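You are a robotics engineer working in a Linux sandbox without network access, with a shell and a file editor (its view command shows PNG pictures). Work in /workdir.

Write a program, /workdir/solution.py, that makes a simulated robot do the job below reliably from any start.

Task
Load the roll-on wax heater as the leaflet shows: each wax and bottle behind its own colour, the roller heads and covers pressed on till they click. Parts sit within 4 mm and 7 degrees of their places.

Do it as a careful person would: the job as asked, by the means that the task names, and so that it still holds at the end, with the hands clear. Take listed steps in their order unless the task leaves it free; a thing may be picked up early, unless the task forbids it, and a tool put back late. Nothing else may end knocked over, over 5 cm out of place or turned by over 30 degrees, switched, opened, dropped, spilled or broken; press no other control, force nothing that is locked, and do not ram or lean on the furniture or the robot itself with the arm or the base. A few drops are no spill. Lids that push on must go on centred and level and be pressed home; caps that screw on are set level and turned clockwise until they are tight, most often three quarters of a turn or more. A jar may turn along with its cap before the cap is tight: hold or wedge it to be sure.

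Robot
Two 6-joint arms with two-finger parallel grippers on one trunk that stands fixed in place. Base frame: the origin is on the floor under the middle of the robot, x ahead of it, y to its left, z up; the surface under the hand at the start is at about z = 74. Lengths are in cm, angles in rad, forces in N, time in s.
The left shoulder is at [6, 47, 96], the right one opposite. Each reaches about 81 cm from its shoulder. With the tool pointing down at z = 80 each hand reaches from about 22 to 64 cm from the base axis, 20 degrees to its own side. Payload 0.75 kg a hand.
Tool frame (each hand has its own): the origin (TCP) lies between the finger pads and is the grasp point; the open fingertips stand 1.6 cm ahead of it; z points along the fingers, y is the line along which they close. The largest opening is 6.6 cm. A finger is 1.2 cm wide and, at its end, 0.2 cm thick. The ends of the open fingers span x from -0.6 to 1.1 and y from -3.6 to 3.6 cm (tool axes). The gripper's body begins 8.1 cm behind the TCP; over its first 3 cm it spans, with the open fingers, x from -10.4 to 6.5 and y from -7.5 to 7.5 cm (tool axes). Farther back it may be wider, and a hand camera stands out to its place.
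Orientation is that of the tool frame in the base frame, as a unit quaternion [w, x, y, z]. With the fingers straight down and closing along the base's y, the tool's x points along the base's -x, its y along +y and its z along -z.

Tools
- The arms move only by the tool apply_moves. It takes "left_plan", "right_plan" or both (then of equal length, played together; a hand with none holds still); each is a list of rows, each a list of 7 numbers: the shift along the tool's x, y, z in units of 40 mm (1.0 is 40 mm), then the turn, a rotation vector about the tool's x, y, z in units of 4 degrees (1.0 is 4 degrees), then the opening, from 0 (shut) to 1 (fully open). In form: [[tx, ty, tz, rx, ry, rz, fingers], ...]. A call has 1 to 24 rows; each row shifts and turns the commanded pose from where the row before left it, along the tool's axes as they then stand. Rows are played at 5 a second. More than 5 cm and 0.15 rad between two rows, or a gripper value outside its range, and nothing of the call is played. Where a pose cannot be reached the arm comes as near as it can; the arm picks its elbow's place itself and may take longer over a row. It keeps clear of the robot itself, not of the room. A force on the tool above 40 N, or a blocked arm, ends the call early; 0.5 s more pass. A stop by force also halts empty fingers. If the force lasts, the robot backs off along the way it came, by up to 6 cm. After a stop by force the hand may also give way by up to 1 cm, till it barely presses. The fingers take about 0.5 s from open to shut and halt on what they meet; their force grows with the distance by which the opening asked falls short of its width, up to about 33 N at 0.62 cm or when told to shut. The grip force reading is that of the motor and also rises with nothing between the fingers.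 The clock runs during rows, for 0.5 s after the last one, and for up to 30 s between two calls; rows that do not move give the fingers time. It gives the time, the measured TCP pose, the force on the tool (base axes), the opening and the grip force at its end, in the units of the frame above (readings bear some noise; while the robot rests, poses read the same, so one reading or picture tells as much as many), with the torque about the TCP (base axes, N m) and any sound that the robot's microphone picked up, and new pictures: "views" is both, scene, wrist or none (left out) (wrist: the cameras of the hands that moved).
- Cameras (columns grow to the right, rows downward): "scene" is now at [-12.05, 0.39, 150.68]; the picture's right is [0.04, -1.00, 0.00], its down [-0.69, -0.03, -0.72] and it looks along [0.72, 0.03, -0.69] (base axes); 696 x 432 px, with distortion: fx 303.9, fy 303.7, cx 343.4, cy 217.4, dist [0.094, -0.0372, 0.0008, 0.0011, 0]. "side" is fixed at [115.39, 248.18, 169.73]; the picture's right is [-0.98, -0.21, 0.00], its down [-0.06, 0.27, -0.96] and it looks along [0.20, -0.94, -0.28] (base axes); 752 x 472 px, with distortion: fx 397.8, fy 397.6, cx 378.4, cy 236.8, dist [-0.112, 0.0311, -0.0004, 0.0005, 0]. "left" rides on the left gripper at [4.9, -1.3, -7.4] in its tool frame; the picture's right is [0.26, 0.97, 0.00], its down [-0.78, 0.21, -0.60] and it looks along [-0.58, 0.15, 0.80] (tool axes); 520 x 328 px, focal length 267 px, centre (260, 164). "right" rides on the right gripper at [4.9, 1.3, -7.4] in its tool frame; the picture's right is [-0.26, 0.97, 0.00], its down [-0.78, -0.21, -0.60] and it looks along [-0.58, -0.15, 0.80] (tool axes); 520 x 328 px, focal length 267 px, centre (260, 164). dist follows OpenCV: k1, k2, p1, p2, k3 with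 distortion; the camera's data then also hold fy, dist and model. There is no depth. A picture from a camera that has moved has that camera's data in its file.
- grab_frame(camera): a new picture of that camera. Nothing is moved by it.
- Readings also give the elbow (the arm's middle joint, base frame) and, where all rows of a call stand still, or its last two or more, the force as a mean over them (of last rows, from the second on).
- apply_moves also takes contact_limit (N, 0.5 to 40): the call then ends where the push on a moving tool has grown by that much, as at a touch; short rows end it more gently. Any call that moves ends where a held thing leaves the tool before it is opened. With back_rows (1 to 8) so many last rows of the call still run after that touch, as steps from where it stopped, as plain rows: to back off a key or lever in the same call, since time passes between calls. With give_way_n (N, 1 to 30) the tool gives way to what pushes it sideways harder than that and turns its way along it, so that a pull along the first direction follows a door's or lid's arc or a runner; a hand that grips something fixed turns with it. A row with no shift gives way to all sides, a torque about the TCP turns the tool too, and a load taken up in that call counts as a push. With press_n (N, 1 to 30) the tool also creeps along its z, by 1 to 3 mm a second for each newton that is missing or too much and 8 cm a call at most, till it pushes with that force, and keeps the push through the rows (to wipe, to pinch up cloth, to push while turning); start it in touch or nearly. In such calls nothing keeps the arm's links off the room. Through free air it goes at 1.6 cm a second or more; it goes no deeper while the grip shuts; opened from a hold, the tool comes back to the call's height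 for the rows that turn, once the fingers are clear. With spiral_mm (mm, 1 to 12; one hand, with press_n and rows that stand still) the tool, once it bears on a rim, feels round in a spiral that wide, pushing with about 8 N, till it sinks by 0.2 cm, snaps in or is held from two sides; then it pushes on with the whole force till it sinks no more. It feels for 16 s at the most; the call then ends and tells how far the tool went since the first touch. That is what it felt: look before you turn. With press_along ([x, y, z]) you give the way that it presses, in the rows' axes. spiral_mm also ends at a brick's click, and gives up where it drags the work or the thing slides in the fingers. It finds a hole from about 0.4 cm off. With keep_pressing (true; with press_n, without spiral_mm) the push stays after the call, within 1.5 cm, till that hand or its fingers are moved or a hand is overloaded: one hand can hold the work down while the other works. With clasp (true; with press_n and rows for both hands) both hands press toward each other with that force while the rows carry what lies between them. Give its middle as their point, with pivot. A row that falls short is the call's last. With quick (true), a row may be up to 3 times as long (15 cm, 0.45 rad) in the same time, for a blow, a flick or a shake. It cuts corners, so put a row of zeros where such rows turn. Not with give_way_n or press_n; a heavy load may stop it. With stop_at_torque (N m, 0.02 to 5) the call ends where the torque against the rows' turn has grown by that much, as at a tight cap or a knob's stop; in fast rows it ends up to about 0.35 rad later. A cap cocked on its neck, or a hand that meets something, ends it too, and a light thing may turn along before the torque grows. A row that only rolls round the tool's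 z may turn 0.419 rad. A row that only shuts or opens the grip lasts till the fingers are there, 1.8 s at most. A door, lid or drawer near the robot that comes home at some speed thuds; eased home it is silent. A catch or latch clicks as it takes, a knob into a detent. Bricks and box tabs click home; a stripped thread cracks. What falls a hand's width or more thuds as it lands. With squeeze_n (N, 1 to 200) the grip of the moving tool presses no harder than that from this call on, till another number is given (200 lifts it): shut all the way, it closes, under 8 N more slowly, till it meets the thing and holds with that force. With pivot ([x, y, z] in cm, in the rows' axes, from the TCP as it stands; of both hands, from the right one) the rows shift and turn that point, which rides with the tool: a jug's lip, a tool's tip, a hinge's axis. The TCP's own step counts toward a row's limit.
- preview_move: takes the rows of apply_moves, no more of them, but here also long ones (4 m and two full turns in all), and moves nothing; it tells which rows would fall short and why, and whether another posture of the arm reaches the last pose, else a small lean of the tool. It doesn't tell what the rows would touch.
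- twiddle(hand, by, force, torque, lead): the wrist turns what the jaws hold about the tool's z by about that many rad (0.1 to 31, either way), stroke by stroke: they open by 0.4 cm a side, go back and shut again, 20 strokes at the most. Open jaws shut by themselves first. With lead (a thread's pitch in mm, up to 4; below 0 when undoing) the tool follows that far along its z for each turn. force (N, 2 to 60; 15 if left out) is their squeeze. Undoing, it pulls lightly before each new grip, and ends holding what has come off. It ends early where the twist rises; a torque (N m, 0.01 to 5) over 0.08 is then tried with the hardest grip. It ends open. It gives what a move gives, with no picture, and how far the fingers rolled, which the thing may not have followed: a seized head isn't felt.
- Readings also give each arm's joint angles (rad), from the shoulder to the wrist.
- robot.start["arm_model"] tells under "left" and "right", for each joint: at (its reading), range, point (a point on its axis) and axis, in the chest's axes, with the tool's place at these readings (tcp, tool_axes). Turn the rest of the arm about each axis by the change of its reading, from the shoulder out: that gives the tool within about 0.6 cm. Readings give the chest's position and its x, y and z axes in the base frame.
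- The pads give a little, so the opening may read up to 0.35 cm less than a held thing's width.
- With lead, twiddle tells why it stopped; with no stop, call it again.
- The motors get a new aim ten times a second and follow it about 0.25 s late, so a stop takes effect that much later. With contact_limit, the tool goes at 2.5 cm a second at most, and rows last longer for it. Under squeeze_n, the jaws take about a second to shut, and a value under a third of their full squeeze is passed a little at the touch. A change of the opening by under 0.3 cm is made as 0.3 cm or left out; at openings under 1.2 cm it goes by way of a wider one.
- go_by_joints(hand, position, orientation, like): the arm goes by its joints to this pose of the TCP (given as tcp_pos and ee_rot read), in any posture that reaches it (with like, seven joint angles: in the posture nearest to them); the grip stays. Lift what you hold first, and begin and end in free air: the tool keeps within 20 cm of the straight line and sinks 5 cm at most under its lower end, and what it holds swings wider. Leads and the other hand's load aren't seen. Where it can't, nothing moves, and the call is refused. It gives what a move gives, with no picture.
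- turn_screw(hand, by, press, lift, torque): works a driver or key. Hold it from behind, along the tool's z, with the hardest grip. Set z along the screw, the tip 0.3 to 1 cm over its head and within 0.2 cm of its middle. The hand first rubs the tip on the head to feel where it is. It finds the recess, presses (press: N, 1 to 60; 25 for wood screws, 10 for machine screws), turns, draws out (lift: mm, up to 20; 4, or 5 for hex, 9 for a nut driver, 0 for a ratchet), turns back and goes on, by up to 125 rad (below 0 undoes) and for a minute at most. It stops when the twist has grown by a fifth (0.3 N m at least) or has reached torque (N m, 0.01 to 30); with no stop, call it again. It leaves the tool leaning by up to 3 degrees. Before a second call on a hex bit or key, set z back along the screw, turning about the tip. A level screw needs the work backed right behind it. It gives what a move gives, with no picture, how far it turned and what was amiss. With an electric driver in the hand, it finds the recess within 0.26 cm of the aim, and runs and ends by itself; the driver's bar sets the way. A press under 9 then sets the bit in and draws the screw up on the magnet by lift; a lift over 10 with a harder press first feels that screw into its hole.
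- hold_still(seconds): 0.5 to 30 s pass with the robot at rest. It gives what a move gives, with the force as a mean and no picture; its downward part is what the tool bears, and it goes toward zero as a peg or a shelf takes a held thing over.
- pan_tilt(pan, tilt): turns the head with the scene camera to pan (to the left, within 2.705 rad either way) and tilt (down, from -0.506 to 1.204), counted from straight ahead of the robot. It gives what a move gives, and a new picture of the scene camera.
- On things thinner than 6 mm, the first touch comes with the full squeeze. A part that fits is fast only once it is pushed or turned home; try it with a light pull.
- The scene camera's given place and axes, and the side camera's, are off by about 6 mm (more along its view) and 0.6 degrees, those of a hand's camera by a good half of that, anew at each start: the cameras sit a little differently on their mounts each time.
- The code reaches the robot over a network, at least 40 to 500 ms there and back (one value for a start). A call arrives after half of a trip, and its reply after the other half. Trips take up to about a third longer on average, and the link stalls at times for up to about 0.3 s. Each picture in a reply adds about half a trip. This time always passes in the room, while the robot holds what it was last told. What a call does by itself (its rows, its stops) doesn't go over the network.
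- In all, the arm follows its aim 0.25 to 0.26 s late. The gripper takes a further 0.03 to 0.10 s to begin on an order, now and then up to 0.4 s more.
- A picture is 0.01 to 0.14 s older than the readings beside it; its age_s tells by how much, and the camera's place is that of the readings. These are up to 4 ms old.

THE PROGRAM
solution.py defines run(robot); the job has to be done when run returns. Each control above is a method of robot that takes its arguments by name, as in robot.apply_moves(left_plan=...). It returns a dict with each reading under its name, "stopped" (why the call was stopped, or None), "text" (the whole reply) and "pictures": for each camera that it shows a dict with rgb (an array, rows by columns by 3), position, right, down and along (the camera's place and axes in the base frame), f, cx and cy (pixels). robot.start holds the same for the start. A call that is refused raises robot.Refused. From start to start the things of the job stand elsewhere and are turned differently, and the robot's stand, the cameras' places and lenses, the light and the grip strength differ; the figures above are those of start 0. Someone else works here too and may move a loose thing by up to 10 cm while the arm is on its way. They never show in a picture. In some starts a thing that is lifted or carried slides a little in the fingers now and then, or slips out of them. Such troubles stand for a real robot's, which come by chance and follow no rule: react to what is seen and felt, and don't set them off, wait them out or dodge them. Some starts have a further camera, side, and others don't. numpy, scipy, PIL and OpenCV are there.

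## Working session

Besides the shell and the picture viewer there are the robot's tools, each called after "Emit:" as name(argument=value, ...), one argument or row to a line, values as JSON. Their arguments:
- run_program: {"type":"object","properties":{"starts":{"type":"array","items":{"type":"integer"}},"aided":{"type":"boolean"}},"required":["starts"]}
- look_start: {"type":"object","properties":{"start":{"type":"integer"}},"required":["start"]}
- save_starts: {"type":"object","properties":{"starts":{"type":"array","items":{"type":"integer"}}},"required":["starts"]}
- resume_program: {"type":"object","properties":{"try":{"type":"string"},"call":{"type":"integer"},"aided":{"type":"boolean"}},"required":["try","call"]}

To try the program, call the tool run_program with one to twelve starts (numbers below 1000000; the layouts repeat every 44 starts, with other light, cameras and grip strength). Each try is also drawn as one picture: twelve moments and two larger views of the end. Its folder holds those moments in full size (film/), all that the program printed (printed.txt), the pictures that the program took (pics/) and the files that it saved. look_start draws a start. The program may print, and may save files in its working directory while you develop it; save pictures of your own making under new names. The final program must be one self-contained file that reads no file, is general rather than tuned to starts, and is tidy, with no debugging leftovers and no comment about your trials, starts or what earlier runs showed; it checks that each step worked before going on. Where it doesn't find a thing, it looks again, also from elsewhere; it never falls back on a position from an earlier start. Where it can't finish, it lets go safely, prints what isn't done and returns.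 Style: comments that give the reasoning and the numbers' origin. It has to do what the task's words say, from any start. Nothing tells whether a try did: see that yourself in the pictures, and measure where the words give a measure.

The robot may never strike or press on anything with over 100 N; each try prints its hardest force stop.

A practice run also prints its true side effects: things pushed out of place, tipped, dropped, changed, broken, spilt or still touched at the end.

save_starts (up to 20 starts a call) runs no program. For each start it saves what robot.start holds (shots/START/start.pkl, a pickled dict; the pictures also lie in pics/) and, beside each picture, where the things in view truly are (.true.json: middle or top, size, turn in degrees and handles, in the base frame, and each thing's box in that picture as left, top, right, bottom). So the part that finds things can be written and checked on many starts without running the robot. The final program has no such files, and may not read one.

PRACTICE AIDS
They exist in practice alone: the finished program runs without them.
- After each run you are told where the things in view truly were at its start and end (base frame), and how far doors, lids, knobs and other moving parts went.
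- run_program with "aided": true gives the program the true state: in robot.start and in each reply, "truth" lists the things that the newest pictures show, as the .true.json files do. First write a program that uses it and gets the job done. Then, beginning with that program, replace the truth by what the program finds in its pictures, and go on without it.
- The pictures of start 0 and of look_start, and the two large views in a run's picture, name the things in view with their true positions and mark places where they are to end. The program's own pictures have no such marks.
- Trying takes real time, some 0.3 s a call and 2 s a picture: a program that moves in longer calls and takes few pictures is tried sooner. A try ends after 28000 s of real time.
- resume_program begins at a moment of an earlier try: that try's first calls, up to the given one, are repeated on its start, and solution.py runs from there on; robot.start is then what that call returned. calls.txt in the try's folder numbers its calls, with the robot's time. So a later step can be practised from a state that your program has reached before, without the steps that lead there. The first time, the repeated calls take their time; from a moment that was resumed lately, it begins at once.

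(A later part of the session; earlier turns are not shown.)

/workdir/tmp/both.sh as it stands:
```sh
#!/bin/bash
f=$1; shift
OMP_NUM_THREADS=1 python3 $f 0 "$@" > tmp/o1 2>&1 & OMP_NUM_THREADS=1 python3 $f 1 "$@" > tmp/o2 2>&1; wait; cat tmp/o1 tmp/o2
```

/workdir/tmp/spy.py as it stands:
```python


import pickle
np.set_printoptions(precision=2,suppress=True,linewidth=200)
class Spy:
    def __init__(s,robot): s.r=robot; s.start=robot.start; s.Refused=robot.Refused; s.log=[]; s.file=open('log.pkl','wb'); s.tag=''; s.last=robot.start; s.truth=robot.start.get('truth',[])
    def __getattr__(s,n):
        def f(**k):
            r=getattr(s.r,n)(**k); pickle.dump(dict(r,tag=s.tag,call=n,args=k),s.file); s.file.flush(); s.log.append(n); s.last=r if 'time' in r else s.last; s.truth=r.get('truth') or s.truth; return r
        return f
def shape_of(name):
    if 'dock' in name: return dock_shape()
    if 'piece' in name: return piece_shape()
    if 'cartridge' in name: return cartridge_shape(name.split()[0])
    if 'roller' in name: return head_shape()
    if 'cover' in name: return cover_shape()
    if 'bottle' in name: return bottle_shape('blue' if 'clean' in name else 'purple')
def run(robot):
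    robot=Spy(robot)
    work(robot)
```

```bash
cd /workdir; grep -v " miss " runs/041_start3100/debug.txt | cut -c1-200 | head -50
```

```text
#0 SEAT aloe hand piece t 1009.5 cpu 1
  #0-7 tow True [42.08 2.93 75.61] [42.73 -6.04 75.61]
  #8-10 inspect [42.39 -5.43 76.03] lean 90 sc 0.63 -> [42.40 -5.20 75.68] lean 91 sup 0.77 true [42.4, -5.4, 75.9] tilt 90 yaw -108.0
  #10 seize plan_move right [42.40 -5.20 75.68] lean 91 tool tilt 6 w 6.1/6.6 true [42.4, -5.4, 75.9] tilt 90 yaw -108.0
  #12 confirm True r[-0.02 -0.04 -0.92] p[-0.01 -0.02 0.06] err [-0.00 0.00 -0.11] [3.28 -4.48 1.54]
  #13 confirm True r[0.00 0.00 0.67] p[0.07 -0.11 -0.00] err [0.00 -0.00 0.01] [3.51 -3.85 1.59]
  #14 confirm True r[-0.00 -0.00 0.06] p[-0.01 -0.04 0.00] err [-0.00 -0.00 -0.01] [3.48 -3.81 1.57]
  #20 TROUBLE the right arm: stopped in row 6 (right hand): the force on the tool changed by as much as was asked 
  #22 set down [42.00 -18.48 75.90] lean 90
  #23-25 inspect [42.42 -18.27 76.19] lean 90 sc 0.80 -> [42.47 -18.44 75.81] lean 90 sup 0.72 true [42.3, -18.4, 75.9] tilt 90 yaw -151.0
  #25 seize plan_move right [42.47 -18.44 75.81] lean 90 tool tilt 24 w 6.1/6.6 true [42.3, -18.4, 75.9] tilt 90 yaw -151.0
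  #26 confirm True r[0.03 0.01 0.90] p[-0.61 -0.30 -0.05] err [-0.01 0.00 0.28] [-3.05 3.01 1.42]
  #27 confirm True r[0.05 0.02 0.86] p[-0.32 -0.04 -0.06] err [0.00 0.00 0.37] [-0.70 -0.19 2.57]
  #28 confirm True r[0.04 0.03 0.35] p[-0.17 0.12 -0.10] err [-0.00 -0.00 0.18] [-1.42 1.85 2.25]
  #37 set down [42.00 -18.48 78.25] lean 0
  #38-40 inspect [43.45 -19.28 78.43] lean 0 sc 0.60 -> [43.38 -19.26 78.43] lean 0 sup 0.75 true [43.0, -19.4, 78.2] tilt 0 yaw 28.0
  #40 seize plan right [43.38 -19.26 78.43] lean 0 tool tilt 0 w 3.8/5.6 true [43.0, -19.4, 78.2] tilt 0 yaw 28.0
  #41 confirm True r[0.01 0.00 -0.26] p[-0.07 -0.18 -0.02] err [0.01 0.00 0.11] [-4.21 -0.43 2.50]
  #42 confirm True r[0.00 0.00 0.39] p[-0.03 0.03 -0.02] err [0.00 -0.00 0.15] [-3.83 -0.59 2.55]
   #51 v2 mid [8.20 0.44 21.73] foot [8.14 0.41 17.48] yaw 1.4 lean 0.9 sup 0.81/114 true mid [8.17 0.73 21.80] yaw 2 tilt 1 | chg r[0.12 1.25 0.80] p[-0.54 -0.07 0.08]
   #57 v1 mid [8.35 1.02 7.95] foot [8.35 1.01 3.70] yaw -1.0 lean 0.2 sup 0.78/74 true mid [8.35 1.24 8.00] yaw -1 tilt 1 | chg r[-0.14 0.21 -1.01] p[0.15 -0.20 -0.05]
   #61 v2 mid [7.93 0.65 8.00] foot [7.97 0.68 3.75] yaw -0.2 lean 0.7 sup 0.75/136 true mid [7.97 0.82 8.00] yaw 0 tilt 1 | chg r[-0.52 -0.47 -0.38] p[-0.05 -0.09 -0.05]
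   #70 v2 mid [7.93 0.77 5.62] foot [7.93 0.79 1.37] yaw -0.4 lean 0.3 sup 0.77/159 true mid [7.96 0.92 5.60] yaw 0 tilt 0 | chg r[0.15 -0.71 -0.22] p[0.18 0.06 0.02]
```

```bash
cd /workdir; cat src/a_geom.py src/b_shapes.py; cat build.sh
```

```text
import copy
import itertools
import re
from collections import Counter
from contextlib import contextmanager, suppress
from functools import cached_property, lru_cache, partial

import cv2
import numpy as np
from scipy.spatial.transform import Rotation

# ---------------------------------------------------------------- geometry
# Lengths are cm and angles degrees unless a name or comment says otherwise.
EX, EY, EZ = np.eye(3)


def unit(v):
    return v / np.maximum(np.linalg.norm(v, axis=-1, keepdims=True), 1e-12)


def turn(axis, degrees):
    return Rotation.from_rotvec(np.radians(degrees) * unit(np.asarray(axis, float))).as_matrix()


def rotvec(R):
    return Rotation.from_matrix(R).as_rotvec()


def wrap(degrees, period=360.0):
    return (degrees + period / 2) % period - period / 2


class Pose:
    """A rigid placement: rotation matrix R and position p."""

    def __init__(self, p=(0, 0, 0), R=np.eye(3)):
        self.p, self.R = np.array(p, float), np.array(R, float)

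    def __mul__(self, other):
        return Pose(self.p + self.R @ other.p, self.R @ other.R)

    def inverse(self):
        return Pose(-self.R.T @ self.p, self.R.T)

    def carry(self, points):
        return np.asarray(points, float) @ self.R.T + self.p

    def shifted(self, shift):
        return Pose(self.p + shift, self.R)

    def moved(self, twist):
        """Turned about its own origin by twist[:3] (rad), shifted by twist[3:]; base axes."""
        return Pose(self.p + twist[3:], Rotation.from_rotvec(twist[:3]).as_matrix() @ self.R)

    def twist_from(self, other):
        return np.r_[rotvec(self.R @ other.R.T), self.p - other.p]

    @property
    def yaw(self):
        return np.degrees(np.arctan2(self.R[1, 0], self.R[0, 0]))

    @property
    def lean(self):
        return np.degrees(np.arccos(np.clip(self.R[2, 2], -1, 1)))


def standing(x, y, z, yaw):
    return Pose((x, y, z), turn(EZ, yaw))


def sigmas(lean, yaw, across, height):
    """Standard deviations of a twist from those of lean, yaw (degrees), place and height."""
    return np.r_[np.radians([lean, lean, yaw]), across, across, height]


# ------------------------------------------------------------------ shapes
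COLOURS = ("blue", "honey", "rose", "aloe", "purple", "pale", "dull", "lilac", "mauve")


class Shape:
    """What a thing shows to a camera: its edges, and the convex blocks that hide what is behind.

    The origin is the middle of the foot, x runs along the length and z is up. Each edge sample
    has a direction and a contrast: +1 where the side given by `side` is the brighter one, -1
    where it is the darker one, 0 where that depends on light and background."""

    def __init__(self, size, clear=False, hand=False, spacing=0.6, falls=((EX, 90), (EY, 90))):
        self.samples, self.blocks, self.rods, self.spots = [], [], [], []
        self.size, self.clear, self.hand, self.spacing = np.array(size, float), clear, hand, spacing
        self.round = size[0] == size[1]
        # The attitudes in which it can rest: standing, and turned over as `falls` tells.
        self.rests = [np.eye(3)] + [turn(*fall) for fall in falls]

    def line(self, a, b, side=(0, 0, 0), contrast=0, weight=1.0, margin=0.25):
        a, b = np.array(a, float), np.array(b, float)
        length = np.linalg.norm(b - a)
        count = max(1, int(round((length - 2 * margin) / self.spacing)))
        for s in margin + (np.arange(count) + 0.5) / count * (length - 2 * margin):
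            self.samples.append(np.r_[a + (b - a) * s / length, (b - a) / length, side, contrast, weight])

    def rectangle(self, size, z, at=(0, 0), **edge):
        corners = [np.array([at[0] + i * size[0] / 2, at[1] + j * size[1] / 2, z])
                   for i, j in ((-1, -1), (1, -1), (1, 1), (-1, 1))]
        for a, b in zip(corners, corners[1:] + corners[:1]):
            self.line(a, b, side=np.cross(EZ, unit(b - a)), **edge)

    def uprights(self, size, low, high, at=(0, 0), **edge):
        for i in (-1, 1):
            for j in (-1, 1):
                x, y = at[0] + i * size[0] / 2, at[1] + j * size[1] / 2
                self.line((x, y, low), (x, y, high), **edge)

    def circle(self, radius, z, at=(0, 0), side=None, contrast=0, weight=1.0):
        for a in np.linspace(0, 2 * np.pi, int(2 * np.pi * radius / self.spacing), endpoint=False):
            out = np.array([np.cos(a), np.sin(a), 0])
            self.samples.append(np.r_[(*at, z) + radius * out, np.cross(EZ, out), side or -out, contrast, weight])

    def block(self, size, low, high, at=(0, 0)):
        self.blocks.append((at[0], at[1], size[0] / 2, size[1] / 2, low, high, False))

    def rod(self, a, b, radius):
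        self.rods.append((np.array(a, float), np.array(b, float), radius))

    def cylinder(self, radius, low, high, at=(0, 0)):
        self.rod((*at, low), (*at, high), radius)
        self.blocks.append((at[0], at[1], radius, radius, low, high, True))

    def paint(self, colour, xs, ys, zs):
        """Marks a grid of points on the surface as having this colour."""
        self.spots += [(x, y, z, COLOURS.index(colour)) for x in xs for y in ys for z in zs]

    def box(self, size, low, high, at=(0, 0), **edge):
        self.block(size, low, high, at)
        self.rectangle(size, low, at, **edge)
        self.rectangle(size, high, at, **edge)
        self.uprights(size, low, high, at, **edge)

    def walls(self, outer, inner, low, high, at=(0, 0)):
        for s in (-1, 1):
            self.block(((outer[0] - inner[0]) / 2, outer[1]), low, high,
                       (at[0] + s * (outer[0] + inner[0]) / 4, at[1]))
            self.block((outer[0], (outer[1] - inner[1]) / 2), low, high,
                       (at[0], at[1] + s * (outer[1] + inner[1]) / 4))

    def include(self, other, at):
        self.samples += list(other.samples + np.r_[at, np.zeros(8)])
        self.blocks += list(other.blocks + (at[0], at[1], 0, 0, at[2], at[2], 0))
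        self.spots += list(other.spots + (*at, 0))
        self.rods += [(a + at, b + at, radius) for a, b, radius in other.rods]

    def finish(self):
        self.samples = np.array(self.samples, float).reshape(-1, 11)
        self.blocks = np.array(self.blocks, float).reshape(-1, 7)
        self.spots = np.array(self.spots, float).reshape(-1, 4)
        return self

    @cached_property
    def hull(self):
        """Points along the edges of the blocks, at most 1.5 cm apart."""
        points = []
        for x, y, half_x, half_y, low, high, is_round in self.blocks:
            half = np.array([half_x, half_y, (high - low) / 2])
            lattice = np.array(list(itertools.product(*(np.linspace(-1, 1, 2 + int(h / 0.75)) for h in half))))
            lattice = lattice[(np.abs(lattice) == 1).sum(1) >= 2]
            if is_round:
                lattice[:, :2] = unit(lattice[:, :2])
            points.append(lattice * half + (x, y, (low + high) / 2))
        return np.vstack(points)

    def resting(self, R, place):
        """The pose in this attitude with the middle over `place` and the lowest point level with it."""
        x, y, _ = R[:, 2] * self.size[2] / 2
        return Pose(place - np.array([x, y, (self.hull @ R[2]).min()]), R)

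    def distance(self, points):
        """From the nearest of these points (own axes) to the nearest block."""
        b = self.blocks
        flat = np.abs(points[:, None, :2] - b[:, :2])
        level = np.where(b[:, 6], np.maximum(np.linalg.norm(flat, axis=2) - b[:, 2], 0),
                         np.linalg.norm(np.maximum(flat - b[:, 2:4], 0), axis=2))
        height = np.maximum(np.maximum(b[:, 4] - points[:, 2:], points[:, 2:] - b[:, 5]), 0)
        return np.hypot(level, height).min()

    def edges(self, eye):
        """The edge samples, with the outlines of round parts as seen from `eye` (own axes)."""
        rows = [self.samples]
        for a, b, radius in self.rods:
            axis = unit(b - a)
            towards = eye - a - axis * (axis @ (eye - a))
            cos = min(radius / max(np.linalg.norm(towards), 1e-6), 1)
            steps = np.arange(0.4, np.linalg.norm(b - a) - 0.3, self.spacing)[:, None]
            for s in (-1, 1):
                out = cos * unit(towards) + s * np.sqrt(1 - cos ** 2) * np.cross(axis, unit(towards))
                rows.append(np.c_[a + radius * out + steps * axis,
                                  np.tile(np.r_[axis, -out, 0, 1], (len(steps), 1))])
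        return np.vstack(rows)

    def hides(self, eye, points):
        """Which points lie behind a block as seen from `eye` (all in own axes).

        The blocks count 0.3 mm smaller, so that a point on a near edge is not hidden by them."""
        hidden = np.zeros(len(points), bool)
        if not len(self.blocks) or not len(points):
            return hidden
        b = self.blocks
        ray = points - eye
        ray = np.where(np.abs(ray) < 1e-9, 1e-9, ray)[:, None]
        low = np.c_[b[:, :2] - b[:, 2:4], b[:, 4]] + 0.03
        high = np.c_[b[:, :2] + b[:, 2:4], b[:, 5]] - 0.03
        t0, t1 = (low - eye) / ray, (high - eye) / ray
        enter, leave = np.minimum(t0, t1).max(2), np.maximum(t0, t1).min(2)
        for k in np.flatnonzero(b[:, 6]):
            d, o = ray[:, 0, :2], eye[:2] - b[k, :2]
            a, mid = (d * d).sum(1), -d @ o
            square = mid ** 2 - a * (o @ o - (b[k, 2] - 0.03) ** 2)
            root = np.sqrt(np.maximum(square, 0))
            enter[:, k] = np.maximum(enter[:, k], (mid - root) / a)
            leave[:, k] = np.where(square > 0, np.minimum(leave[:, k], (mid + root) / a), -1)
        return ((enter < leave) & (enter < 1) & (leave > 0)).any(1)

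#!/bin/bash
# usage: build.sh extra files...
cd /workdir; cat src/a_geom.py src/b_shapes.py src/b_parts.py src/c_view.py src/c_seek.py src/[d-j]_*.py "$@" > solution.py; python3 -m py_compile solution.py
```

```bash
cd /workdir; cat src/c_view.py; (tmp/both.sh tmp/dry.py 20 > tmp/dry.out 2>&1; tail -15 tmp/dry.out | cut -c1-200)
```

```text
# ------------------------------------------------------------------ vision
# Middle and half width of the hues (degrees) of the first five COLOURS, measured on the parts.
HUES = ((205, 22), (42, 17), (335, 22), (105, 30), (270, 24))


class View:
    """One picture. `frame` is the tool (or head camera) it was taken from; a fit corrects it."""

    def __init__(self, picture, frame, spread):
        self.rgb = picture["rgb"]
        self.image = self.rgb.astype(np.float32)
        self.height, self.width = self.rgb.shape[:2]
        self.focal = np.array([picture["f"], picture.get("fy", picture["f"])])
        # The given centre counts from the picture's corner, an array's index from a pixel's middle.
        self.centre = np.array([picture["cx"], picture["cy"]]) - 0.5
        self.dist = np.array(picture.get("dist", np.zeros(5)), float)
        axes = Rotation.from_matrix(np.array([picture[k] for k in ("right", "down", "along")]).T)
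        self.read = frame
        self.mount = frame.inverse() * Pose(picture["position"], axes.as_matrix())
        self.frame = self.prior = frame
        self.spread, self.reductions = spread, {}
        self.free = np.ones((self.height, self.width), bool)

    @property
    def camera(self):
        return self.frame * self.mount

    @property
    def inner(self):
        """The free pixels without the picture's border, which stands for all that lies outside."""
        return np.pad(self.free[1:-1, 1:-1], 1)

    def reduced(self, distance):
        """This view with pixels of about 1.5 mm at that distance, if its own are much finer."""
        k = int(np.clip(round(0.15 * self.focal[0] / distance), 1, 3))
        if k not in self.reductions:
            small = copy.copy(self)
            small.__dict__.pop("edge_maps", None), small.__dict__.pop("colour_maps", None)
            small.height, small.width = self.height // k, self.width // k
            small.image = cv2.resize(self.image[:small.height * k, :small.width * k],
                                     (small.width, small.height), interpolation=cv2.INTER_AREA)
            small.free = self.free[k // 2::k, k // 2::k][:small.height, :small.width]
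            small.focal, small.centre = self.focal / k, (self.centre + 0.5) / k - 0.5
            self.reductions[k] = small
        self.reductions[k].frame = self.frame
        return self.reductions[k]

    def project(self, points):
        """Pixels and depths of points in the base frame."""
        local = self.camera.inverse().carry(points)
        xy = local[..., :2] / np.maximum(local[..., 2:], 0.1)
        if self.dist.any():
            k1, k2, p1, p2, k3 = self.dist[:5]
            x, y = xy[..., 0], xy[..., 1]
            r2 = np.minimum(x * x + y * y, 2.5)
            scale = 1 + r2 * (k1 + r2 * (k2 + r2 * k3))
            xy = np.stack([x * scale + 2 * p1 * x * y + p2 * (r2 + 2 * x * x),
                           y * scale + p1 * (r2 + 2 * y * y) + 2 * p2 * x * y], -1)
        return xy * self.focal + self.centre, local[..., 2]

    def slopes(self, points):
        """How the pixels change with the points: one 2 x 3 matrix each."""
        pixels, _ = self.project(points)
        return np.stack([self.project(points + 0.01 * e)[0] - pixels for e in np.eye(3)], -1) / 0.01

    def ground(self, pixels, z):
        """Where the rays of these pixels meet the level z."""
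        flat = (np.asarray(pixels, float).reshape(-1, 1, 2) - self.centre) / self.focal
        xy = cv2.undistortPoints(flat, np.eye(3), self.dist).reshape(-1, 2)
        camera = self.camera
        rays = np.c_[xy, np.ones(len(xy))] @ camera.R.T
        return camera.p + rays * ((z - camera.p[2]) / rays[:, 2:])

    def sees(self, pixels, depth, margin=3):
        """Which projected points are inside the picture and clear of the hand's own fingers."""
        x, y = np.round(pixels[..., 0]).astype(int), np.round(pixels[..., 1]).astype(int)
        inside = (depth > 2) & (x >= margin) & (y >= margin) \
            & (x < self.width - margin) & (y < self.height - margin)
        return inside & self.free[np.clip(y, 0, self.height - 1), np.clip(x, 0, self.width - 1)]

    def patch(self, points):
        """The pixels within the outline of these points."""
        mask = np.zeros((self.height, self.width), np.uint8)
        pixels = np.clip(self.project(points)[0], -5000, 5000).round().astype(np.int32)
        return cv2.fillConvexPoly(mask, cv2.convexHull(pixels), 1)

    @cached_property
    def edge_maps(self):
        """For each of 16 directions, how much like an edge across it each pixel's surroundings are."""
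        smooth = cv2.GaussianBlur(self.image, (0, 0), 0.9)
        gx, gy = (cv2.Sobel(smooth, cv2.CV_32F, dx, 1 - dx) / 8 for dx in (1, 0))
        xx, yy, xy = (cv2.GaussianBlur(m.mean(2), (0, 0), 0.7) for m in (gx * gx, gy * gy, gx * gy))
        strength = np.hypot(xx - yy, 2 * xy)
        angle = 0.5 * np.arctan2(2 * xy, xx - yy)
        # Strong and faint edges count alike from 3 grey levels a pixel on; only ridges count.
        ridge = strength / np.maximum(cv2.dilate(strength, np.ones((3, 3), np.uint8)), 1e-3)
        edge = strength / (strength + 3.0 ** 2) * ridge ** 2
        maps = []
        for k in range(16):
            match = edge * np.cos(angle - k * np.pi / 16) ** 24
            match = cv2.GaussianBlur(cv2.dilate(match, np.ones((3, 3), np.uint8)), (0, 0), 1.2)
            # Print and clutter have edges everywhere, which is no evidence of this one.
            maps.append(match - 0.7 * cv2.blur(match, (25, 25)))
        return np.array(maps) * self.inner

    @cached_property
    def colour_maps(self):
        """For each of COLOURS, how much like it each pixel is (0 to 1)."""
        smooth = cv2.GaussianBlur(self.image, (0, 0), 0.7)
        glare = smooth.max(2) > 248
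        # The table and the fingers are grey and fill most of a picture: they give the colour cast.
        plain = smooth[::4, ::4].reshape(-1, 3) + 1
        plain = plain[(np.ptp(plain, axis=1) < 0.3 * plain.max(1)) & (plain.max(1) > 40) & (plain.max(1) < 235)]
        if len(plain):
            smooth = smooth / np.median(plain / plain.mean(1, keepdims=True), 0).astype(np.float32)
        hue, saturation, value = cv2.split(cv2.cvtColor(smooth, cv2.COLOR_RGB2HSV))
        vivid = np.clip((saturation - 0.12) / 0.12, 0, 1) * np.clip((saturation * value - 10) / 10, 0, 1)
        # Glare clips the strongest channel, which shifts a hue by up to 20 degrees.
        maps = [vivid * np.maximum(np.clip(inside / 8 + 0.5, 0, 1), 0.7 * glare * (inside > -20))
                for inside in (width - np.abs(wrap(hue - middle)) for middle, width in HUES)]
        # Pale is brighter than the table, or than the ground around it where that is a dark tray.
        around = cv2.medianBlur(np.clip(value, 0, 255).astype(np.uint8), 41)
        level = np.clip(around, 50, max(np.median(value), 50))
        pale = (1 - vivid) * np.clip((value / level - 1.05) / 0.35, 0, 1)
        maps += [pale, 1 - pale]
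        # The clear covers only tint what is behind them: green falls 2 to 15 % short of red and blue.
        red, green, blue = cv2.split(smooth)
        tint = ((red + blue) / 2 - green) / (value + 10)
        lilac = np.clip(np.minimum(tint - 0.01, 0.2 - tint) / 0.025, 0, 1) * (blue > green)
        # Where they mirror a lamp they are white instead.
        maps.append(np.maximum(lilac, 0.7 * pale))
        # The broad face of a hand piece is purple, but washed out like that where it is turned up.
        maps.append(np.maximum(maps[COLOURS.index("purple")], 0.8 * np.maximum(lilac, pale)))
        return np.array(maps, np.float32) * self.inner

    def sample(self, pixels, image=None):
        """Interpolated values at an array of pixels."""
        image = self.image if image is None else image
        flat = pixels.reshape(len(pixels), -1, 2).astype(np.float32)
        values = cv2.remap(image, flat[..., 0], flat[..., 1], cv2.INTER_CUBIC,
                           borderMode=cv2.BORDER_REPLICATE)
        return values.reshape(pixels.shape[:-1] + image.shape[2:])


class Body:
    """A shape with its present best pose, and how far that may be off (None: taken as it is)."""

    def __init__(self, shape, pose, spread=None):
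        self.shape, self.pose, self.prior, self.spread = shape, pose, pose, spread
        self.astray = False

    @property
    def middle(self):
        return self.pose.carry((0, 0, self.shape.size[2] / 2))

    @property
    def corners(self):
        return self.pose.carry(self.shape.size * list(itertools.product((-0.5, 0.5), (-0.5, 0.5), (0, 1))))


def gap(movers, obstacles, enough=5.0):
    """The least distance between two sets of bodies, or `enough` if it is more."""
    for a, b in itertools.product(movers, obstacles):
        reach = (np.linalg.norm(a.shape.size) + np.linalg.norm(b.shape.size)) / 2
        if np.linalg.norm(a.middle - b.middle) < reach + enough:
            enough = min(enough, *(x.shape.distance((x.pose.inverse() * y.pose).carry(y.shape.hull))
                                   for x, y in ((a, b), (b, a))))
    return enough


def in_sight(eye, points, owner, bodies):
    """Which points of `owner` no body hides. Clear plastic hides only its own far edges."""
    keep = np.ones(len(points), bool)
    for body in bodies:
        back = body.pose.inverse()
        # A hand hides nothing from its own camera beyond what that picture's mask covers.
        if (body is owner or not body.shape.clear) and not (body.shape.hand and np.linalg.norm(back.carry(eye)) < 11):
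            keep[keep] = ~body.shape.hides(back.carry(eye), back.carry(points[keep]))
    return keep


class Trace:
    """The edges of one body that one view can see, and the picture's steps across them."""
    STEP = 0.5

    def __init__(self, view, body, bodies):
        self.view, self.body = view, body
        eye = view.camera.p
        rows = body.shape.edges(body.pose.inverse().carry(eye))
        points = body.pose.carry(rows[:, :3])
        keep = view.sees(*view.project(points))
        self.index = np.flatnonzero(keep)
        rows, points = rows[keep], points[keep]
        keep = in_sight(eye, points, body, bodies)
        rows, points, self.index = rows[keep], points[keep], self.index[keep]
        slopes = view.slopes(points)
        along = np.einsum("nij,nj->ni", slopes, rows[:, 3:6] @ body.pose.R.T)
        side = np.einsum("nij,nj->ni", slopes, rows[:, 6:9] @ body.pose.R.T)
        self.local = rows[:, :3]
        self.pixels = view.project(points)[0]
        self.length = np.linalg.norm(along, axis=1) * body.shape.spacing
        self.along = unit(along)
        self.normal = self.along[:, ::-1] * (1, -1)
        self.contrast = rows[:, 9] * np.sign((side * self.normal).sum(1))
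        # A sample that is foreshortened to a few pixels tells less than a long one.
        self.weight = rows[:, 10] * np.clip(self.length / 6, 0, 1)

    def __len__(self):
        return len(self.local)

    def search(self, reach):
        """Finds the steps of colour within `reach` pixels of each sample, to a part of a pixel."""
        offsets = np.arange(-reach - 1.5, reach + 1.51, self.STEP)
        taps = np.linspace(-0.5, 0.5, 5)[:, None] * np.clip(self.length, 3, 12)[:, None, None]
        grid = self.pixels[:, None, None] + taps[:, :, None] * self.along[:, None, None] \
            + offsets[:, None] * self.normal[:, None, None]
        profile = self.view.sample(grid).mean(1)
        change = (profile[:, 3:] + profile[:, 2:-1] - profile[:, 1:-2] - profile[:, :-3]) / 2
        bright = change.mean(2)
        strength = np.sqrt((change ** 2).mean(2))
        left, mid, right = strength[:, :-2], strength[:, 1:-1], strength[:, 2:]
        peak = (mid > left) & (mid >= right) & (bright[:, 1:-1] * self.contrast[:, None] >= 0)
        between = 0.5 * (left - right) / np.minimum(left - 2 * mid + right, -1e-6)
        self.found = (offsets[2:-3] + self.STEP / 2) + self.STEP * np.clip(between, -0.5, 0.5)
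        # Grain gives steps of some 3 grey levels; beside a strong step, a weak one is its halo.
        nearby = cv2.dilate(mid, np.ones((1, 11), np.uint8))
        self.belief = peak * mid ** 2 / (mid ** 2 + 7.0 ** 2) * (mid / np.maximum(nearby, 1e-3)) ** 2

    def misfit(self, blur):
        """For each sample: how far the likeliest step lies from the model's edge, and its worth."""
        points = self.body.pose.carry(self.local)
        at = ((self.view.project(points)[0] - self.pixels) * self.normal).sum(1)
        miss = self.found - at[:, None]
        odds = self.belief * np.exp(-0.5 * (miss / blur) ** 2)
        total = odds.sum(1)
        return points, (odds * miss).sum(1) / np.maximum(total, 1e-9), total / (total + 0.15)


def fit(views, bodies, screens=(), blurs=(3, 2, 1.3, 0.8)):
    """Moves the views and the free bodies till the model's edges lie on the pictures' steps.

    Gauss-Newton on all twists at once, each held to its prior by its spread. `blurs` is how many
    pixels a step may lie off in each round; `screens` only hide.
    Leaves on each body `shown`, the amount of its visible edges, and `support`, the share found."""
    free = [b for b in bodies if b.spread is not None]
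    slot = {id(x): slice(6 * k, 6 * k + 6) for k, x in enumerate(list(views) + free)}
    stiffness = np.concatenate([1 / x.spread ** 2 for x in list(views) + free])
    traces = []

    def add(view, body, points, slopes, miss, weight):
        J = np.zeros((len(miss), len(stiffness)))
        J[:, slot[id(view)]] = -np.c_[np.cross(points - view.frame.p, slopes), slopes]
        if body.spread is not None:
            J[:, slot[id(body)]] = np.c_[np.cross(points - body.pose.p, slopes), slopes]
        return J.T @ (J * weight[:, None]), J.T @ (weight * miss)

    for blur in blurs:
        traces = [t for t in (Trace(v, b, [*bodies, *screens]) for v in views for b in bodies) if len(t)]
        for t in traces:
            t.search(2.5 * blur + 1)
        for _ in range(4):
            A = np.diag(stiffness)
            b = -stiffness * np.concatenate([v.frame.twist_from(v.prior) for v in views]
                                            + [x.pose.twist_from(x.prior) for x in free])
            terms = []
            for t in traces:
                points, miss, worth = t.misfit(blur)
                slopes = np.einsum("ni,nij->nj", t.normal, t.view.slopes(points))
                # Neighbouring samples err together, so each counts as if it were 1.5 blurs off.
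                terms.append(add(t.view, t.body, points, slopes, miss, worth * t.weight / (1.5 * blur) ** 2))
            for dA, db in terms:
                A, b = A + dA, b + db
            step = np.linalg.solve(A, b)
            for v in views:
                v.frame = v.frame.moved(step[slot[id(v)]])
            for x in free:
                x.pose = x.pose.moved(step[slot[id(x)]])
    for body in bodies:
        mine = [t for t in traces if t.body is body]
        body.shown = sum(t.weight.sum() for t in mine)
        body.support = sum((t.misfit(0.7)[2] * t.weight).sum() for t in mine) / max(body.shown, 1e-9)


def merit(body):
    """A third of a fitted body's edge samples meet some step of the picture by chance."""
    return (body.support - 0.35) * body.shown


def look_up(view, maps, rows, shifts):
    """The weighted mean of the maps at points (rows: point, map's number, weight), for each shift."""
    rows = rows[::1 + len(rows) // 200]
    pixels = view.project((rows[:, :3] + shifts[:, None]).astype(np.float32))[0]
    x = np.clip(pixels[..., 0] + 0.5, 0, view.width - 1).astype(int)
    y = np.clip(pixels[..., 1] + 0.5, 0, view.height - 1).astype(int)
    return maps[rows[:, 3].astype(int), y, x] @ rows[:, 4] / max(rows[:, 4].sum(), 3)


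def scan(view, movers, bodies, shifts, least=0.0):
    """How well the picture shows the movers at each of these shifts: (edges, colours), 0 to 1.

    A sample that a shift takes out of sight counts as not found. Edges are looked up only where
    the colours reach the share `least` of their best, which saves most of the work."""
    eye = view.camera.p
    edges, colours = [], []
    for body in movers:
        t = Trace(view, body, bodies)
        direction = np.round(np.arctan2(t.normal[:, 1], t.normal[:, 0]) * 16 / np.pi).astype(int) % 16
        edges.append(np.c_[body.pose.carry(t.local), direction, t.weight])
        points = body.pose.carry(body.shape.spots[:, :3])
        keep = view.sees(*view.project(points)) & in_sight(eye, points, body, bodies)
        colours.append(np.c_[points, body.shape.spots[:, 3], np.ones(len(points))][keep])
    colours = look_up(view, view.colour_maps, np.vstack(colours), shifts)
    likely, scores = colours >= least * colours.max(), np.zeros(len(shifts))
    scores[likely] = look_up(view, view.edge_maps, np.vstack(edges), shifts[likely])
    return scores, colours


def grid(u, v, reach, step):
    """Shifts along the directions u and v, on a disc."""
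    ticks = np.arange(-int(reach / step), int(reach / step) + 1) * step
    a, b = (m.ravel() for m in np.meshgrid(ticks, ticks))
    keep = np.hypot(a, b) <= reach
    return a[keep, None] * u + b[keep, None] * v


def lock(view, bodies, screens=(), reach=2.0, rolls=(0, -2.5, 2.5, -5, 5), tries=2):
    """Corrects a view whose place is some cm and degrees off, against bodies taken as they are.

    `screens` only hide. Gives the share of the bodies' visible edges that the picture shows."""
    start, camera = view.frame, view.camera
    fixed = [Body(b.shape, b.pose) for b in bodies]
    distance = min(np.linalg.norm(b.middle - camera.p) for b in bodies)
    guesses = []
    for roll in rolls:
        view.frame = Pose(camera.p, turn(camera.R[:, 2], roll) @ camera.R) * view.mount.inverse()
        small = view.reduced(distance)
        shifts = grid(camera.R[:, 0], camera.R[:, 1], reach, 1.5 * distance / small.focal[0])
        edges, colours = scan(small, fixed, fixed + list(screens), shifts)
        best = np.argmax(edges + 0.5 * colours)
        guesses.append((edges[best] + 0.5 * colours[best], view.frame.shifted(-shifts[best])))
    results = []
    for _, view.frame in [(0, start), *sorted(guesses, key=lambda g: -g[0])[:tries]]:
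        fit([view], fixed, screens, (3.5, 2.5, 1.6, 1.0))
        found = sum(b.support * b.shown for b in fixed)
        results.append((sum(map(merit, fixed)), found / max(sum(b.shown for b in fixed), 5), view.frame))
    _, support, view.frame = max(results, key=lambda r: r[0])
    return support
10 n14 l0 l0 l10 r0 r25 r0 r0 r0 r-18 l18 l0 l0 l10 r-10 | calls 383 rows 3135 32s
12 n14 l0 l0 l-10 r0 r-18 r0 r0 r0 r-10 l-18 l0 l0 l10 r10 | calls 369 rows 3012 31s
14 n14 l0 l0 l-10 r0 r-18 r0 r0 r0 r-18 l-10 l0 l0 l10 r10 | calls 366 rows 2996 31s
16 n14 l0 l0 l-10 r0 r25 r0 r0 r0 r18 l-18 l0 l0 l10 r10 | calls 365 rows 2992 29s
18 n14 l0 l0 l10 r0 r-18 r0 r0 r0 r-10 l18 l0 l0 l10 r-10 | calls 382 rows 3101 30s
1 n14 l0 l0 l-10 r0 r-18 r0 r0 r0 r18 l-18 l0 l0 l10 r-10 | calls 371 rows 3007 36s
3 n14 l0 l0 l10 r0 r25 r0 r0 r0 r18 l-18 l0 l0 l10 r-10 | calls 377 rows 3074 37s
5 n14 l0 l0 l-10 r0 r18 r0 r0 r0 r-18 l-18 l0 l0 l-10 r10 | calls 379 rows 3086 36s
7 n14 l0 l0 l-10 r0 r-18 r0 r0 r0 r-18 l-18 l0 l0 l-10 r10 | calls 367 rows 2943 32s
9 n14 l0 l0 l18 r0 r-18 r0 r0 r0 r-10 l-18 l0 l0 l10 r10 | calls 369 rows 3023 31s
11 n14 l0 l0 l-18 r0 r25 r0 r0 r0 r-18 l-18 l0 l0 l10 r10 | calls 380 rows 3170 35s
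13 n14 l0 l0 l-18 r0 r18 r0 r0 r0 r-18 l18 l0 l0 l-10 r10 | calls 379 rows 3067 33s
15 n14 l0 l0 l10 r0 r25 r0 r0 r0 r-18 l-25 l0 l0 l-10 r10 | calls 379 rows 3121 33s
17 n14 l0 l0 l-10 r0 r-25 r0 r0 r0 r25 l-18 l0 l0 l10 r-10 | calls 382 rows 3141 32s
19 n14 l0 l0 l-18 r0 r18 r10 r0 r0 r10 l-25 l0 l0 l-10 r-10 | calls 365 rows 2974 32s
```

```bash
cd /workdir; echo 'NSEATS=14; STOP=False' > tmp/x5.py; ./build.sh tmp/spy.py tmp/dbg.py tmp/x5.py; df -h /workdir | tail -1
```

```text
/dev/vda        252G   14G   68G  17% /
```

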